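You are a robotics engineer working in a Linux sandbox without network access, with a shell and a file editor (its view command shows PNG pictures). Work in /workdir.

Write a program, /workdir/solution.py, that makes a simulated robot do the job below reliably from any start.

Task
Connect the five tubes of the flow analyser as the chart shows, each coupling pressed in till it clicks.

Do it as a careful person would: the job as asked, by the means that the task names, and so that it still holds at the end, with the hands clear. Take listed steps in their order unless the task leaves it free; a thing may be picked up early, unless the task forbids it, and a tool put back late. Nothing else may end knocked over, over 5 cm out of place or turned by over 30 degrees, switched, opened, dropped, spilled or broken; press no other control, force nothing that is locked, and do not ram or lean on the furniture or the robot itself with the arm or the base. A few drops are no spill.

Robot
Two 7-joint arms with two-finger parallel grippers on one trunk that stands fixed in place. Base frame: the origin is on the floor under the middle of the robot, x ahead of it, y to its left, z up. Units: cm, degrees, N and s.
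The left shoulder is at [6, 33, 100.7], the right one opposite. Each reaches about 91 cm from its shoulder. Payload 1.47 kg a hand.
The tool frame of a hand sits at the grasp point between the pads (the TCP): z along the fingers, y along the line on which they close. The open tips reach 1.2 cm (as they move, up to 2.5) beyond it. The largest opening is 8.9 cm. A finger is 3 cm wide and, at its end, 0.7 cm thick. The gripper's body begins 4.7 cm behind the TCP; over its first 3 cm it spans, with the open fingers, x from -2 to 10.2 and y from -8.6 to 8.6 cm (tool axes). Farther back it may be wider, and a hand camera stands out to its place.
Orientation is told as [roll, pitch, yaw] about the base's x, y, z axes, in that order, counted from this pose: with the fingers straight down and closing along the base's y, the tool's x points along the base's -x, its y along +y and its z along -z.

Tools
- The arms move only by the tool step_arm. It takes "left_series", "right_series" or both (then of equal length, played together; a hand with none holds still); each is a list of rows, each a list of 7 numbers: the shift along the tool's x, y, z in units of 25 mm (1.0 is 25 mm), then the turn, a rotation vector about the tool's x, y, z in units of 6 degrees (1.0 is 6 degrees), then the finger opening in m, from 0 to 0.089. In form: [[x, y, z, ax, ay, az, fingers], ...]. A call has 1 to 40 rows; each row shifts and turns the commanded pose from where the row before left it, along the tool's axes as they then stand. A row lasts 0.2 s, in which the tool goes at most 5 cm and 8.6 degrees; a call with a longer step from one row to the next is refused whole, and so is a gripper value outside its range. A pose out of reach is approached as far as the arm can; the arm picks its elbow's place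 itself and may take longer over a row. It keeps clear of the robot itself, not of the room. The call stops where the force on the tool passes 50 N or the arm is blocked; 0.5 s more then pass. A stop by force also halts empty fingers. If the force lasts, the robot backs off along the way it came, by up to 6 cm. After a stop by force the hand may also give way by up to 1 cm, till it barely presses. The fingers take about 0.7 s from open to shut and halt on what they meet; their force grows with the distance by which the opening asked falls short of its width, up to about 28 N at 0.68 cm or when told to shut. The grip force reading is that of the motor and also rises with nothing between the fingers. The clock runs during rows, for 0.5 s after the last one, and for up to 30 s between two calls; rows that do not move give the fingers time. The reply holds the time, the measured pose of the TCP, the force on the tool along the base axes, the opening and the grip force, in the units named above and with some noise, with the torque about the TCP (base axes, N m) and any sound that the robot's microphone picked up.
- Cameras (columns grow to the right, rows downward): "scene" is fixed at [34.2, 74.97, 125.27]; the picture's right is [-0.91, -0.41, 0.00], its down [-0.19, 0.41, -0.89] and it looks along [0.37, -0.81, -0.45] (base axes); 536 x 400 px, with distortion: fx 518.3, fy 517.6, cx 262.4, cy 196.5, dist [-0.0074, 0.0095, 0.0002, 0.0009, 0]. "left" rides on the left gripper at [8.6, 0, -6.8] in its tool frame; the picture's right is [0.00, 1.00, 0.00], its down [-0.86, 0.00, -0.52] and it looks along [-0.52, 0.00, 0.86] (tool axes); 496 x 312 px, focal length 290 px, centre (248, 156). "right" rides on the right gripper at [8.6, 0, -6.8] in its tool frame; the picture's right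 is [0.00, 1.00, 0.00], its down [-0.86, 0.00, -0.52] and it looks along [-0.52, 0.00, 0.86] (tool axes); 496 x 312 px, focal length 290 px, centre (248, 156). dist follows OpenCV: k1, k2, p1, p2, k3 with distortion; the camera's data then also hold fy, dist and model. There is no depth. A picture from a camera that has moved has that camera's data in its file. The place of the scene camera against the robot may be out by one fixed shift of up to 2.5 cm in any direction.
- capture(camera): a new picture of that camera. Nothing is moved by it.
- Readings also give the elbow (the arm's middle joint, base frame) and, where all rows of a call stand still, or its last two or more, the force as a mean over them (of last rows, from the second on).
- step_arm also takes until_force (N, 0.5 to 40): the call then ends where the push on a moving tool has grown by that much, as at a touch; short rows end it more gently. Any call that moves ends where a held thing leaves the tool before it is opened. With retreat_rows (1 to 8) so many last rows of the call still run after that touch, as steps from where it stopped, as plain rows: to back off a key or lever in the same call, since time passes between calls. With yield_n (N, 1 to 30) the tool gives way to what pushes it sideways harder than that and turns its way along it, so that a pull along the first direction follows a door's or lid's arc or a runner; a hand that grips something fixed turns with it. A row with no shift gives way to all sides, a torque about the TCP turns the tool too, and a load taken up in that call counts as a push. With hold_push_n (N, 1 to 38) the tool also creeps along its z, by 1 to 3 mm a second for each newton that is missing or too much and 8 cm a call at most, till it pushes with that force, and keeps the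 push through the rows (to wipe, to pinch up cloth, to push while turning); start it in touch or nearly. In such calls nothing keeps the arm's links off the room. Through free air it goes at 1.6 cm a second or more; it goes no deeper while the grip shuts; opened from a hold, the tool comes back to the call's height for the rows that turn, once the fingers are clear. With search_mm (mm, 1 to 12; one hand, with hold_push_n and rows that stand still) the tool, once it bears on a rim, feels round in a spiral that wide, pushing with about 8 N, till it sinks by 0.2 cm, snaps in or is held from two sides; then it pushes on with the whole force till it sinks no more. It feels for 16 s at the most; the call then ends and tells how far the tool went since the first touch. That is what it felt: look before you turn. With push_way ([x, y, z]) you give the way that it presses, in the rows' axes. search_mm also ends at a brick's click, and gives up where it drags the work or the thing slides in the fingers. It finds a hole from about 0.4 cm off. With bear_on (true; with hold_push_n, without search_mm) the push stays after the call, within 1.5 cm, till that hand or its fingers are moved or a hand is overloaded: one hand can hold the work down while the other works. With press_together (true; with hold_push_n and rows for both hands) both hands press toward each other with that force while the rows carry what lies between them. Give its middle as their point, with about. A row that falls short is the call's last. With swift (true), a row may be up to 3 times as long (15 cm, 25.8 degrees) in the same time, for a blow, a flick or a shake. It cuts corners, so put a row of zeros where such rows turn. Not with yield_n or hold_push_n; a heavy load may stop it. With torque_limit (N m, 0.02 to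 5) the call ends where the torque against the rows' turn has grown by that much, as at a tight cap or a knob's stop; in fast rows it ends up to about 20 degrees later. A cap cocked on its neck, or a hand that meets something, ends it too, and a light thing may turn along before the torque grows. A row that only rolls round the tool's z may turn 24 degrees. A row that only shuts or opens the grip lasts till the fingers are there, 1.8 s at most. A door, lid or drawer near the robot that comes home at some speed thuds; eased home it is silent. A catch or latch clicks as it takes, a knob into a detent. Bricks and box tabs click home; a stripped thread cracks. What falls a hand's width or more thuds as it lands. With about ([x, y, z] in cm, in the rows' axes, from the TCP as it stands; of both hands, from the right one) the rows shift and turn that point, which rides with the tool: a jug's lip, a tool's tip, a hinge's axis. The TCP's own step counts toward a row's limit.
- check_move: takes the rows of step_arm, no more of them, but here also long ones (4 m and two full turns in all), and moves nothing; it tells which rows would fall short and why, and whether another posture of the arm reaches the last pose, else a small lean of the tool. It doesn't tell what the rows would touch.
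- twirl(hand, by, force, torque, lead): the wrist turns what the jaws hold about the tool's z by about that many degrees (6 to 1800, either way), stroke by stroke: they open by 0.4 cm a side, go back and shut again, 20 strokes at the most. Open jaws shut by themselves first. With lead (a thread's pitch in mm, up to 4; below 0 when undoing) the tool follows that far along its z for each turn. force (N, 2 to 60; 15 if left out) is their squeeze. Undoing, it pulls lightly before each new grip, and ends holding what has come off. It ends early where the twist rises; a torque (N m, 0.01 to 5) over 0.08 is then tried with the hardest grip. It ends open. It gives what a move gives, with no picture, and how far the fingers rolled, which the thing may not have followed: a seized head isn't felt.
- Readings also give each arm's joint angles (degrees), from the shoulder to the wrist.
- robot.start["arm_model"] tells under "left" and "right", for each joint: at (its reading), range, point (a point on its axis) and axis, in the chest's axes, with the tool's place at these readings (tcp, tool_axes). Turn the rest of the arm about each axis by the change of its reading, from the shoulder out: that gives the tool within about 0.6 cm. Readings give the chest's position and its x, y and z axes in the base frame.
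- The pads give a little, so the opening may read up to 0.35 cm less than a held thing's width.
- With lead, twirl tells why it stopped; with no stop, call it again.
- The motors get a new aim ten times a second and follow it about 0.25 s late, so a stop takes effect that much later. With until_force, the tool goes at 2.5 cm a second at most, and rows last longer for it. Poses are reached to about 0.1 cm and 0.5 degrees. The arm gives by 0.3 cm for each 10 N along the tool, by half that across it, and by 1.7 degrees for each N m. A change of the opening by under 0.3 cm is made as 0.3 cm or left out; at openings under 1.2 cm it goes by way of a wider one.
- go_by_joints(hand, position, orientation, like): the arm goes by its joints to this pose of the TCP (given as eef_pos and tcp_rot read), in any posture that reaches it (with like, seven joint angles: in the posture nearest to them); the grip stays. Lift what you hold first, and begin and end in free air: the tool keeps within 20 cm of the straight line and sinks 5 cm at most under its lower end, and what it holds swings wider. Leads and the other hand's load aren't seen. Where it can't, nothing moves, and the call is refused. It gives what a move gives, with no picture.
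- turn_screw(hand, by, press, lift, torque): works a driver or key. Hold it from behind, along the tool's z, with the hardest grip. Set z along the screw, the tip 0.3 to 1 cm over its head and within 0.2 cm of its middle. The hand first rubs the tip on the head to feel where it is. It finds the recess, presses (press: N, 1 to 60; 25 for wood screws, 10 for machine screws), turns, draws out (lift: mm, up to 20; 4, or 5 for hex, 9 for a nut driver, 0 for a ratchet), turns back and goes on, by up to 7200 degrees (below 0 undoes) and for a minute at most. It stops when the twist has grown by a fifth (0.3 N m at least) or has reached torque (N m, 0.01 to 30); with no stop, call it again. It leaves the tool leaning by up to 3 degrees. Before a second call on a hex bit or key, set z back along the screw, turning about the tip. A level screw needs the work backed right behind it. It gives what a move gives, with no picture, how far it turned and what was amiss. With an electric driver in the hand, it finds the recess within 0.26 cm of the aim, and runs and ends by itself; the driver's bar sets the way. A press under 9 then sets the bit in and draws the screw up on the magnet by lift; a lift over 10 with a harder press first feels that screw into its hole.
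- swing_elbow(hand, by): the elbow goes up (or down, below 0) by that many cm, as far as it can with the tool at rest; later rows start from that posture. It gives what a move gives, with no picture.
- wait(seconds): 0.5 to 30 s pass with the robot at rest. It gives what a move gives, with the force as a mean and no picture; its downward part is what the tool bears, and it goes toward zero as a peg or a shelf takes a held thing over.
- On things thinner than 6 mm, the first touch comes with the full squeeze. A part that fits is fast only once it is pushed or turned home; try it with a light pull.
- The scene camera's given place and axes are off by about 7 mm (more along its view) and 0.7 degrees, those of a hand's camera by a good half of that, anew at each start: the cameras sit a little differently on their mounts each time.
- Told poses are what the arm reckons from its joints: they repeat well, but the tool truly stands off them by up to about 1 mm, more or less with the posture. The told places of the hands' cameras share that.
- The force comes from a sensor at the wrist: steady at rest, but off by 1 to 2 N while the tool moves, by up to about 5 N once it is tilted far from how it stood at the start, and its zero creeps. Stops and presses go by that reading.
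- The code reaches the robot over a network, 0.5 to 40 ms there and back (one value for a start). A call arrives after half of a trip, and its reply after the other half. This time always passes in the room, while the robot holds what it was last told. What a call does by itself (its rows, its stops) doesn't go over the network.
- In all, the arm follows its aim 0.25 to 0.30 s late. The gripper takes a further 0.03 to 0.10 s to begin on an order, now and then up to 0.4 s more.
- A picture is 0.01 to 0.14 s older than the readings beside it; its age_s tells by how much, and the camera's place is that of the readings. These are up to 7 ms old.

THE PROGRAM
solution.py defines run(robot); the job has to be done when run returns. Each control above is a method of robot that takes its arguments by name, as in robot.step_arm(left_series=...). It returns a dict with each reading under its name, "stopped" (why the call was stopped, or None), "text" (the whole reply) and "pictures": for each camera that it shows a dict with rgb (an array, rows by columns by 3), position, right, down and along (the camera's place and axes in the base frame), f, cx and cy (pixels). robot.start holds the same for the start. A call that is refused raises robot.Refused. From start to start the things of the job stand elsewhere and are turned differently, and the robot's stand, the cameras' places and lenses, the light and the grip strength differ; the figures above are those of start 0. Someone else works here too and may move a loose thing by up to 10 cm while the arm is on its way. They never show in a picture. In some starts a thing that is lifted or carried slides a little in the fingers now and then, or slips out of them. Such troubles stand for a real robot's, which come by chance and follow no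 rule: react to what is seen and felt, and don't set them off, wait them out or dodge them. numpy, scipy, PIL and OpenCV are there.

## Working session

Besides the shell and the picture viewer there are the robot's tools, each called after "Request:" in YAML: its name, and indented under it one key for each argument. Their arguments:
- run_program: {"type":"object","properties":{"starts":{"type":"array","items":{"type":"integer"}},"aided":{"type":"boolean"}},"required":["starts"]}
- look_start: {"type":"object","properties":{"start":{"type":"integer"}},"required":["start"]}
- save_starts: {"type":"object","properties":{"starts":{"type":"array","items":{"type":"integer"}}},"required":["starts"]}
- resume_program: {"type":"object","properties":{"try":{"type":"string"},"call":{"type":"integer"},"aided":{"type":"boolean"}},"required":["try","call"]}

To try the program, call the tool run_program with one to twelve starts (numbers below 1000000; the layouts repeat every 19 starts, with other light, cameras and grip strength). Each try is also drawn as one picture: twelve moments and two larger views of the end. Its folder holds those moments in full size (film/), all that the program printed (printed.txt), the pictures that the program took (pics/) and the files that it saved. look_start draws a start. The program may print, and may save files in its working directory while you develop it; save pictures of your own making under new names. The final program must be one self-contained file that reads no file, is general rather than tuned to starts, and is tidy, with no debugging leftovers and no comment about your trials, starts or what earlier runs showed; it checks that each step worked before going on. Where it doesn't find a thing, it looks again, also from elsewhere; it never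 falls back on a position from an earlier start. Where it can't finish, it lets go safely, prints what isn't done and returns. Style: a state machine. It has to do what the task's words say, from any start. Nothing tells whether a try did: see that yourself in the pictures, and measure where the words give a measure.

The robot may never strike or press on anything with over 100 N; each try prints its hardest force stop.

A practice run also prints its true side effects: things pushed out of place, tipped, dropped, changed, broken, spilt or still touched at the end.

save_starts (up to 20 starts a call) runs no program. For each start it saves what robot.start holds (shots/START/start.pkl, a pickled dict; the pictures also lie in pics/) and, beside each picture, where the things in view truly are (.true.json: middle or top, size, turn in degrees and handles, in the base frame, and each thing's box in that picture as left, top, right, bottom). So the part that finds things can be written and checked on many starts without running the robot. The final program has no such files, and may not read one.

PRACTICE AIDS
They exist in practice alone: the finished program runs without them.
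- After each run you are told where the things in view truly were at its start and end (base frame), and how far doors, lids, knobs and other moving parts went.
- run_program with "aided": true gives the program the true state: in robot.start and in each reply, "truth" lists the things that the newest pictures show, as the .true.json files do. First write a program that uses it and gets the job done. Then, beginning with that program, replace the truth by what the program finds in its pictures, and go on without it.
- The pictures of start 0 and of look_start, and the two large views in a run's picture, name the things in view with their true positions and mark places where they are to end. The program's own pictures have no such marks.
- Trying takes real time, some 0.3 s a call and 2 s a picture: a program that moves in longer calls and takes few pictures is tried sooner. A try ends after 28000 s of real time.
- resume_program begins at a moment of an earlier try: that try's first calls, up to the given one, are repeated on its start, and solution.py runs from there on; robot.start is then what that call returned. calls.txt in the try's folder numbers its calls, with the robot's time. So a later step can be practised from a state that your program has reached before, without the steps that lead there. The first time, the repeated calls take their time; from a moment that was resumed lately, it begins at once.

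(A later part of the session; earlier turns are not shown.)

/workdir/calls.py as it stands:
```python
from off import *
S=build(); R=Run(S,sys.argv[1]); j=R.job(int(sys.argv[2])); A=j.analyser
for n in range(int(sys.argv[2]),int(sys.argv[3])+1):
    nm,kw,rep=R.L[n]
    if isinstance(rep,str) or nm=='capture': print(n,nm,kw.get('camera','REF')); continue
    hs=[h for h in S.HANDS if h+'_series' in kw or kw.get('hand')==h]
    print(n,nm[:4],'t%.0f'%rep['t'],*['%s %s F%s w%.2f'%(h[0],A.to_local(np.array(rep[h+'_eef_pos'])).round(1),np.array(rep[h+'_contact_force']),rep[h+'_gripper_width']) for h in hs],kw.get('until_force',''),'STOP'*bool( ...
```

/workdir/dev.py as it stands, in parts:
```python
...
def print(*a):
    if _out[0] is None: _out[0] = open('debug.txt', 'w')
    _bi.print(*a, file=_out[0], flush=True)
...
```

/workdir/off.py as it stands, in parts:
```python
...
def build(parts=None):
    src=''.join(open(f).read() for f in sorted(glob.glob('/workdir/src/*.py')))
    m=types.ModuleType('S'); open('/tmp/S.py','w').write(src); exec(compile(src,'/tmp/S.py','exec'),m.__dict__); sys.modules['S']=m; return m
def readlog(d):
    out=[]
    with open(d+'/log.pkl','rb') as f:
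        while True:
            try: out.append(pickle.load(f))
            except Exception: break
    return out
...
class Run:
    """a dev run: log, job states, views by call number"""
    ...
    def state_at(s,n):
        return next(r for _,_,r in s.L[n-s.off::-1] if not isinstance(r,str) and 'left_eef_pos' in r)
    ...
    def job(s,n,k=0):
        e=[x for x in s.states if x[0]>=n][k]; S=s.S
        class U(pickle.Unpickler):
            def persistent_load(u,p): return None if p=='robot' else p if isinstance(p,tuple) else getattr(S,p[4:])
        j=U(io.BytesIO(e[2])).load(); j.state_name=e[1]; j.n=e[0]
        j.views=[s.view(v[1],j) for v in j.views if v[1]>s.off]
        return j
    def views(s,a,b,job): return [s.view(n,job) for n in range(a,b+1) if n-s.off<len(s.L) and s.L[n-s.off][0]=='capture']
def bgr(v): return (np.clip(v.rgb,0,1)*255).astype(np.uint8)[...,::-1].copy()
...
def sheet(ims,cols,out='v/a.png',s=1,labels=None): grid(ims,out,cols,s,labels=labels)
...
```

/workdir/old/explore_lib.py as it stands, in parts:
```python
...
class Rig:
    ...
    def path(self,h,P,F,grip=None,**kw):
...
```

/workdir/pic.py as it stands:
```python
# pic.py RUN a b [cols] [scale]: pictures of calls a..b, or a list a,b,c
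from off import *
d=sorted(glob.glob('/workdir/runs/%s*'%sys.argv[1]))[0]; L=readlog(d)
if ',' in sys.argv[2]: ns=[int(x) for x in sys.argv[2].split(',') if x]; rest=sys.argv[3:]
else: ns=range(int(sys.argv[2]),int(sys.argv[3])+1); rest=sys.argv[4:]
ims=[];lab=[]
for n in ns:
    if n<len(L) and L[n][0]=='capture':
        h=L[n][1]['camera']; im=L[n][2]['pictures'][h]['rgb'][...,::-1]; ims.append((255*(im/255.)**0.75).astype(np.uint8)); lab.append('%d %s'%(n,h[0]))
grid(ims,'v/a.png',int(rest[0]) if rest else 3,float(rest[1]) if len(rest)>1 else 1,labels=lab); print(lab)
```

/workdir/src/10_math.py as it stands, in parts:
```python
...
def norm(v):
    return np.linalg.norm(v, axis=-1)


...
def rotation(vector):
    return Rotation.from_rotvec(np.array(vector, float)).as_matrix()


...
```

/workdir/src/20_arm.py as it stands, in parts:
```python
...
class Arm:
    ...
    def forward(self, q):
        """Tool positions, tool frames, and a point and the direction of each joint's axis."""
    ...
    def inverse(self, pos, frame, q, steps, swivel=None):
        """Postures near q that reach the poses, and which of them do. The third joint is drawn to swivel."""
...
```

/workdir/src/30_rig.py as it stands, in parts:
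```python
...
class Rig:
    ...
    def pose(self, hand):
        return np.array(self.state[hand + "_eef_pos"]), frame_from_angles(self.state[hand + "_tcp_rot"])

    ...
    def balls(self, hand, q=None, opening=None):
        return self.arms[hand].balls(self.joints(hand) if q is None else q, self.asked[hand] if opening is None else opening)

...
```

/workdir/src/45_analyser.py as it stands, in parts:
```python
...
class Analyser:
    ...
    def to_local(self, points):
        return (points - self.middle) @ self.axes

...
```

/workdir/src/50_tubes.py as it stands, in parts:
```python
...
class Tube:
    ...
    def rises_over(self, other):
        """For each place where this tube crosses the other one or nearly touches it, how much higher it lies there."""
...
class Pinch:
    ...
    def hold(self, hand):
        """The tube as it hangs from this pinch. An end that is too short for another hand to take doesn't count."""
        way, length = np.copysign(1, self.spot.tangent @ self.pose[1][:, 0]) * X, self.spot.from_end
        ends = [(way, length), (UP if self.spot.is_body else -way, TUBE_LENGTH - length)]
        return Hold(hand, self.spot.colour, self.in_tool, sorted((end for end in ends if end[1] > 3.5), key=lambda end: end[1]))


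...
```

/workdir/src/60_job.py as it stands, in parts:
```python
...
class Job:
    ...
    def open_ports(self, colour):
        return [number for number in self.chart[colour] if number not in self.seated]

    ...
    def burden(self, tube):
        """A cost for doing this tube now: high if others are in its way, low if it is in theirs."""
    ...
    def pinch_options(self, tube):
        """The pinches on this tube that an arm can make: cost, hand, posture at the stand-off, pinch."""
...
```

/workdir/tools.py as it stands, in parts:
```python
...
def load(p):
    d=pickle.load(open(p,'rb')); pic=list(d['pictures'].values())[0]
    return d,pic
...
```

```bash
cd /workdir; python3 calls.py 024_start72 344 364; python3 - <<'EOF'
import sys; sys.path.insert(0,'/workdir')
from off import *
L=readlog('/workdir/runs/024_start72')
for n in range(348,355):
    r=L[n][2]
    if isinstance(r,str): print(n,r); continue
    print(n,L[n][0],r['left_joint angles'],r['right_joint angles'],r['stopped'],[l for l in r['text'].split('\n') if 'reach' in l or 'short' in l or 'leant' in l], L[n][1].get('like') and np.round(L[n][1]['like']), {k:len(v) for k,v in L[n][1].items() if 'series' in k})
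EOF
ls runs/024_start72/film | head -20
```

```text
344 capture left
345 step t693 l [-7.  -5.3 18.9] F[-0.6 -0.6  0.2] w4.16   
346 capture left
347 step t696 l [-3.3 -7.2 15.9] F[-0.4 -0.2 -0.2] w4.16 5  
348 step t698 l [-3.3 -7.2 16. ] F[-0.2 -0.6  0.1] w1.48   
349 step t713 l [-1.3 -6.9  9.6] F[-1.1 -2.   0.2] w1.48 r [-10.  -17.9  19.9] F[-0.2  0.8  1.5] w1.48 9.0 STOP 
350 go_b t715 r [-17.3 -13.9  19.4] F[17.1  6.3  5.6] w1.48   
351 go_b t718 l [-9.7 -9.  11.5] F[-17.6 -14.3  -3.2] w1.48   
352 step t724 l [-8.  -8.7  9.5] F[-2.8 -4.9  0.4] w1.48 r [-13.7 -15.2  16.8] F[2.5 3.8 3.7] w1.52 9.0 STOP 
353 go_b t726 r [-10.3 -22.7  14.4] F[-13.1  47.1   5. ] w1.52   
354 go_b t728 l [-9.9 -9.8  7.6] F[-1.1 -7.2  0.2] w1.48  STOP 
355 step t730 l [-10.  -10.3   7.5] F[-0.5 -2.6 -1.2] w3.44   
356 step t735 l [-10.4  -7.5  15.6] F[ 0.3  0.  -0.3] w3.44 4  
357 step t736 l [-10.2  -7.2  15.3] F[ 1.7  2.9 -4.1] w6.88   
358 step t738 l [-11.1  -1.   13.4] F[-0.3 -1.2 -0.9] w6.96   
359 step t746 r [ -3.  -30.4  27.1] F[-1.3  1.   0.4] w1.52 7.0 STOP 
360 step t752 r [ -1.  -30.2  16.8] F[-1.   1.9  1.4] w1.52 7.0 STOP 
361 step t753 r [ -1.  -30.2  16.8] F[-0.4  0.6  1.1] w3.48   
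362 step t757 r [ -3.6 -27.   24.9] F[-0.6  0.1  0.9] w3.48 4  
363 step t758 r [ -3.6 -27.   24.9] F[-0.6  0.1  0.7] w6.96   
364 step t760 r [ -3.2 -26.1  25.2] F[-0.3  0.1  1.1] w6.96   
348 step_arm [46.6, 30.8, -21.4, 93.9, -112.5, -4.5, -55.0] [-23.2, 12.4, 52.7, 74.0, -2.9, 70.5, -140.2] None [] None {'left_series': 2}
349 step_arm [38.0, 40.3, -4.5, 82.3, -7.0, 36.9, -9.3] [-33.9, -8.3, 51.5, 135.0, 9.5, 16.7, -148.7] stopped in row 27 (right hand): the force on the tool changed by as much as was asked; the commanded pose now lies on the row's line, as far along as the tool got [] None {'left_series': 31, 'right_series': 31}
350 go_by_joints [40.9, 39.2, -6.3, 85.9, -10.3, 32.6, -7.0] [-3.0, -8.5, 27.7, 128.6, -1.2, 44.0, -108.9] None [] [  -5.   -9.   30.  129.   -1.   45. -109.] {}
351 go_by_joints [11.7, 33.2, 28.4, 94.4, 0.4, 38.8, 5.2] [-2.7, -8.5, 28.2, 128.1, -1.6, 44.1, -108.6] None [] [ 8. 34. 30. 92.  4. 41.  3.] {}
352 step_arm [15.7, 38.1, 24.7, 87.1, -5.8, 44.0, 3.4] [-4.7, -1.8, 29.0, 128.0, -18.6, 37.2, -100.7] stopped in row 3 (right hand): the force on the tool changed by as much as was asked; the commanded pose now lies on the row's line, as far along as the tool got [] None {'left_series': 8, 'right_series': 8}
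353 go_by_joints [22.1, 44.4, 22.9, 78.6, -9.6, 52.1, 5.2] [9.3, 6.9, 3.8, 118.3, -5.2, 46.5, -93.2] None [] [  8.  10.  -0. 114.  -1.  53. -91.] {}
354 go_by_joints [21.2, 42.8, 22.9, 79.1, -10.7, 54.8, 3.5] [10.5, 6.8, 4.5, 118.1, -5.8, 46.2, -92.7] stopped (right hand): the force on the tool passed its limit at 57 N (the readings are from after the stop) (hand on the other arm); the commanded pose is now the measured one [] [ 6. 31. 30. 93. -3. 53. -8.] {}
00_0s.png
01_49s.png
02_107s.png
03_170s.png
04_245s.png
05_401s.png
06_585s.png
07_858s.png
08_1007s.png
09_1241s.png
10_1472s.png
11_1777s.png
```

```bash
cd /workdir; python3 pic.py 024_start72 324,326,327,329,331,335,336,338,339,342,344,346 4 0.8; python3 calls.py 024_start72 317 344 | grep -v capture
```

```text
['324 l', '326 l', '327 r', '336 l', '338 l', '339 r', '344 l', '346 l']
317 step t638 r [-2.9 -6.  34. ] F[-0.4 -0.3  1.5] w1.48   
318 step t640 l [-1.2  1.2 36. ] F[-0.1 -0.5  0.2] w2.48   
319 step t644 l [-6.2  7.1 40.6] F[ 0.  -0.4  0. ] w2.48 4  
320 go_b t647 l [-26.9  27.5  32.9] F[-0.1 -0.8  0.1] w2.48   
321 step t652 r [  1.4 -10.2  40.8] F[-0.3  0.1  1.1] w1.48   
322 step t653 l [-27.   27.5  33. ] F[-0.1 -0.7  0.2] w0.00   
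323 go_b t656 l [-12.1   1.9  23.3] F[-0.6 -0.6  0.3] w0.00   
325 go_b t657 l [-13.3 -13.4  22.3] F[-0.8 -0.8  0.6] w0.00   
328 go_b t659 l [-11.3  -6.1  14.5] F[-0.7 -0.2  0.4] w0.00   
329 go_b t660 l [-8.6 -2.6  8.2] F[-0.9 -1.1  0.5] w0.00   
331 go_b t666 l [-13.   17.6  42.3] F[-0.8 -1.3  0.8] w0.00   
332 go_b t667 l [-22.8  28.5  31.8] F[-0.1 -0.4  0.2] w0.00   
333 step t675 r [-6.4 -8.9 44.9] F[-0.4  0.   0.9] w1.48   
334 go_b t677 l [-11.9  13.3  43.1] F[-0.2 -1.3  0.4] w0.00   
335 go_b t679 l [-13.9  -8.7  20.9] F[-0.1 -0.6  0.1] w0.00   
337 go_b t681 l [-14.9  -2.7  13.7] F[-0.7 -1.3  0.5] w0.00   
340 step t684 l [-14.9  -2.7  13.8] F[-0.8 -1.1  0.7] w4.16   
341 go_b t687 l [-11.3   4.4  10.2] F[-0.6 -0.9  0.1] w4.16   
342 go_b t690 l [-13.  -3.  24.] F[ 0.1 -0.7  0.2] w4.16   
343 step t691 l [-13.   -2.9  23.9] F[-0.2 -0.6  0. ] w4.16   
```

View /workdir/v/a.png

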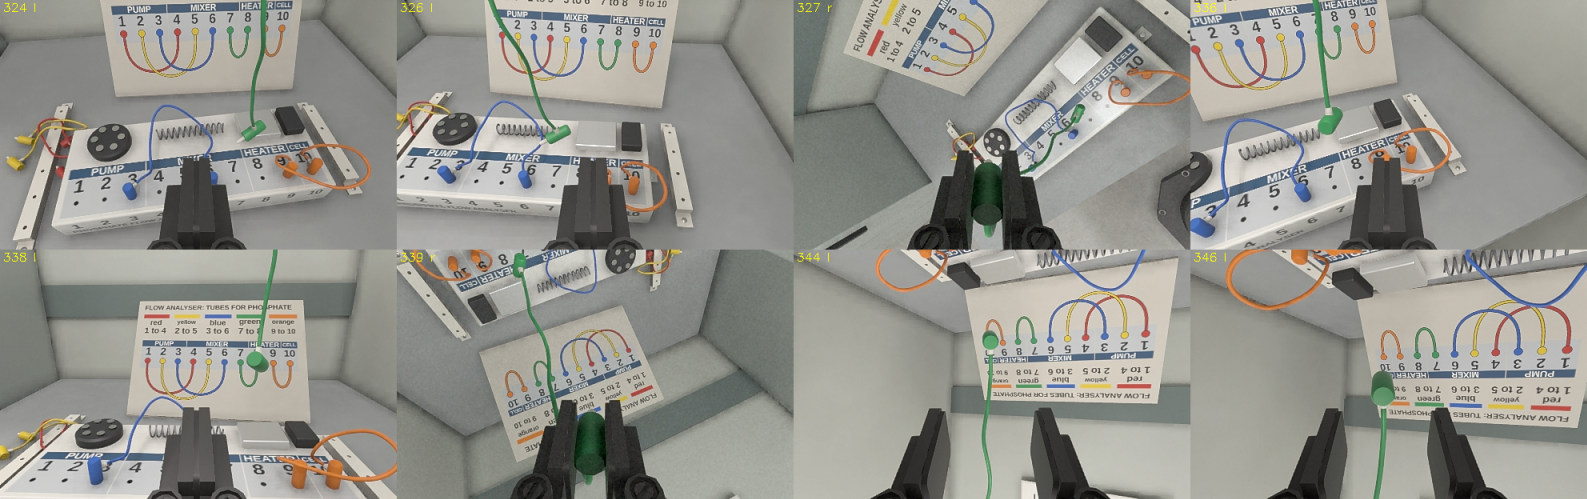

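```bash
cd /workdir; cat > t_hit.py <<'EOF'
from off import *
S=build(); R=Run(S,sys.argv[1]); j=R.job(int(sys.argv[2])); rig=j.rig; A=j.analyser
prev=None
for n in range(int(sys.argv[2]),int(sys.argv[3])):
    rig.state=R.state_at(n); (a,ra),(b,rb)=rig.balls('left'),rig.balls('right')
    d=S.norm(a[0][:,None]-b[0])-ra[:,None]-rb; i,k=np.unravel_index(d.argmin(),d.shape)
    print(n,'gap %.1f'%d.min(),i,k,*['%s tcp %s z %s cam %s'%(h[0],A.to_local(p).round(1),f[:,2].round(1),A.to_local(p+f@S.CAMERA_AT).round(1)) for h in S.HANDS for p,f in [rig.pose(h)]])
q0={h:np.radians(R.state_at(348)[h+'_joint angles']) for h in S.HANDS}
kw=R.L[349][1]; P={}
for h in S.HANDS:
    q=q0[h][None]; p,f=rig.arms[h].forward(q)[:2]; P[h]=[]
    for r in kw[h+'_series']:
        p=p+f[0]@r[:3]*2.5; f=f@S.rotation(np.radians(6)*np.array(r[3:6])); q,ok=rig.arms[h].inverse(p,f,q,5); P[h].append(q)
for t in range(0,31,2):
    (a,ra),(b,rb)=rig.balls('left',P['left'][t]),rig.balls('right',P['right'][t]); d=S.norm(a[0][:,None]-b[0])-ra[:,None]-rb; i,k=np.unravel_index(d.argmin(),d.shape)
    pl,fl=[x[0] for x in rig.arms['left'].forward(P['left'][t])[:2]]; pr,fr=[x[0] for x in rig.arms['right'].forward(P['right'][t])[:2]]
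    print(t,'gap %.1f'%d.min(),i,k,'right tcp in left',((pr-pl)@fl).round(0),'left tcp in right',((pl-pr)@fr).round(0))
print(j.load.frame[:,0],j.hold.load.frame[:,0])
EOF
python3 t_hit.py 024_start72 348 355
```

```text
348 gap 7.6 10 35 l tcp [-3.3 -7.2 16. ] z [ 0.7 -0.4 -0.6] cam [-12.9  -2.9  12.8] r tcp [-6.4 -8.9 44.9] z [ 0.4  0.3 -0.9] cam [-16.8  -8.7  48.5]
349 gap 5.1 29 30 l tcp [-1.3 -6.9  9.6] z [ 0.4 -0.1 -0.9] cam [  1.3 -12.5  18.6] r tcp [-10.  -17.9  19.9] z [ 0.5  0.1 -0.8] cam [-20.6 -15.5  21.5]
350 gap 2.0 17 29 l tcp [-2.3 -7.9  9.2] z [ 0.4 -0.1 -0.9] cam [ -0.3 -13.8  18.2] r tcp [-17.3 -13.9  19.4] z [ 0.3  0.  -1. ] cam [-24.9  -8.   24.6]
351 gap 1.4 29 30 l tcp [-9.7 -9.  11.5] z [ 0.1 -0.4 -0.9] cam [ -2.8 -10.1  20. ] r tcp [-17.2 -13.3  19.9] z [ 0.3  0.  -1. ] cam [-25.   -7.4  24.9]
352 gap 0.8 29 30 l tcp [-8.  -8.7  9.5] z [ 0.1 -0.3 -1. ] cam [ -1.5 -11.3  18. ] r tcp [-13.7 -15.2  16.8] z [ 0.4 -0.1 -0.9] cam [-22.1  -9.1  20.5]
353 gap -0.0 29 12 l tcp [-10.1 -11.7   6.7] z [ 0.  -0.2 -1. ] cam [ -3.4 -15.5  14.5] r tcp [-10.3 -22.7  14.4] z [ 0.2 -0.  -1. ] cam [-14.2 -14.5  20.5]
354 gap -0.2 29 12 l tcp [-9.9 -9.8  7.6] z [ 0.  -0.2 -1. ] cam [ -3.4 -14.2  15.2] r tcp [-10.4 -21.   14.8] z [ 0.2 -0.  -1. ] cam [-14.6 -12.9  20.8]
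0 gap 8.2 10 35 right tcp in left [-21.  -6. -18.] left tcp in right [ 6. -8. 27.]
2 gap 12.6 10 35 right tcp in left [-17. -11. -19.] left tcp in right [ 5. -7. 26.]
4 gap 10.8 17 12 right tcp in left [-12. -14. -18.] left tcp in right [ 5. -5. 25.]
6 gap 9.1 17 12 right tcp in left [ -7. -15. -18.] left tcp in right [ 5. -3. 24.]
8 gap 7.8 17 12 right tcp in left [ -2. -15. -18.] left tcp in right [ 5. -2. 23.]
10 gap 6.8 19 35 right tcp in left [  3. -14. -18.] left tcp in right [ 4. -0. 22.]
12 gap 6.2 19 35 right tcp in left [  7. -11. -17.] left tcp in right [ 4.  1. 21.]
14 gap 6.1 19 35 right tcp in left [ 10.  -7. -16.] left tcp in right [ 4.  3. 20.]
16 gap 3.7 12 25 right tcp in left [ 12.  -3. -16.] left tcp in right [ 3.  4. 19.]
18 gap 2.8 12 32 right tcp in left [ 12.   1. -15.] left tcp in right [ 3.  6. 18.]
20 gap 3.4 12 32 right tcp in left [ 12.   5. -14.] left tcp in right [ 3.  7. 17.]
22 gap 5.9 12 32 right tcp in left [ 10.   9. -12.] left tcp in right [ 2.  9. 16.]
24 gap 6.2 29 30 right tcp in left [  7.  13. -11.] left tcp in right [ 2. 10. 15.]
26 gap 6.4 29 30 right tcp in left [  3.  15. -10.] left tcp in right [ 1. 12. 14.]
28 gap 7.2 29 30 right tcp in left [-1. 16. -9.] left tcp in right [ 1. 13. 13.]
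30 gap 8.3 29 30 right tcp in left [-5. 17. -7.] left tcp in right [ 0. 15. 12.]
[-0.97 -0.01 -0.24] [-0.99 -0.02 -0.15]
```

```bash
cd /workdir; cat > t_x.py <<'EOF'
from off import *
S=build(); R=Run(S,sys.argv[1]); ims=[]; lab=[]
for n in map(int,sys.argv[2].split(',')):
    j=R.job(n); print(j.state_name,j.n,'rider',j.rider)
    m=[x[0] for x in R.states if x[0]<j.n][-1]; V=R.views(m+1,j.n,j)
    T=[t for c,t in j.tubes.items() if j.open_ports(c)]
    for t in T:
        o=j.pinch_options(t) if len(t.course) else []
        print('  ',t.colour,len(t.points),len(t.bodies),'burden %.1f'%j.burden(t),{u.colour:np.round(t.rises_over(u),2).tolist() for u in T if u is not t},[(round(float(x[0]),1),x[1],j.analyser.to_local(x[3].spot.point).round().tolist()) for x in sorted(o,key=lambda x:x[0])[:1]])
    for k in map(int,sys.argv[3].split(',')): ims.append(bgr(V[k])); lab.append('%d/%d'%(n,k))
sheet(ims,int(sys.argv[4]) if len(sys.argv)>4 else 3,labels=lab)
EOF
python3 t_x.py 024_start74 456 1,2,3;  cp v/a.png v/b.png; python3 t_x.py 024_start72 391,602,659,714 1,2,3
```

```text
pinch 456 rider None
   yellow 125 2 burden 3.3 {'blue': [0.11]} [(0.5, 'left', [8.0, 31.0, -4.0])]
   blue 41 2 burden 5.7 {'yellow': [-0.11]} [(6.7, 'left', [-7.0, 26.0, -4.0])]
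pinch 391 rider None
   red 76 2 burden 12.0 {'yellow': [-0.62, 0.25, -4.39], 'green': []} [(7.1, 'left', [12.0, 26.0, -3.0])]
   yellow 125 2 burden 6.6 {'red': [4.37, 0.62, -0.25], 'green': []} [(2.5, 'left', [15.0, 25.0, 0.0])]
   green 0 0 burden -6.0 {'red': [], 'yellow': []} []
pinch 602 rider None
   yellow 125 2 burden 0.0 {'green': []} [(2.0, 'left', [14.0, 40.0, -4.0])]
   green 0 0 burden -6.0 {'yellow': []} []
pinch 659 rider green
   yellow 144 2 burden 0.0 {'green': []} [(1.5, 'left', [14.0, 36.0, 0.0])]
   green 0 0 burden -14.0 {'yellow': []} []
pinch 714 rider green
   yellow 29 2 burden 0.0 {'green': []} [(4.5, 'left', [18.0, 40.0, 0.0])]
   green 0 1 burden -8.0 {'yellow': []} [(4.6, 'left', [-15.0, 44.0, -5.0])]
numpy/_core/fromnumeric.py:3860: RuntimeWarning: Mean of empty slice.
  return _methods._mean(a, axis=axis, dtype=dtype,
numpy/_core/_methods.py:144: RuntimeWarning: invalid value encountered in scalar divide
  ret = ret.dtype.type(ret / rcount)
```

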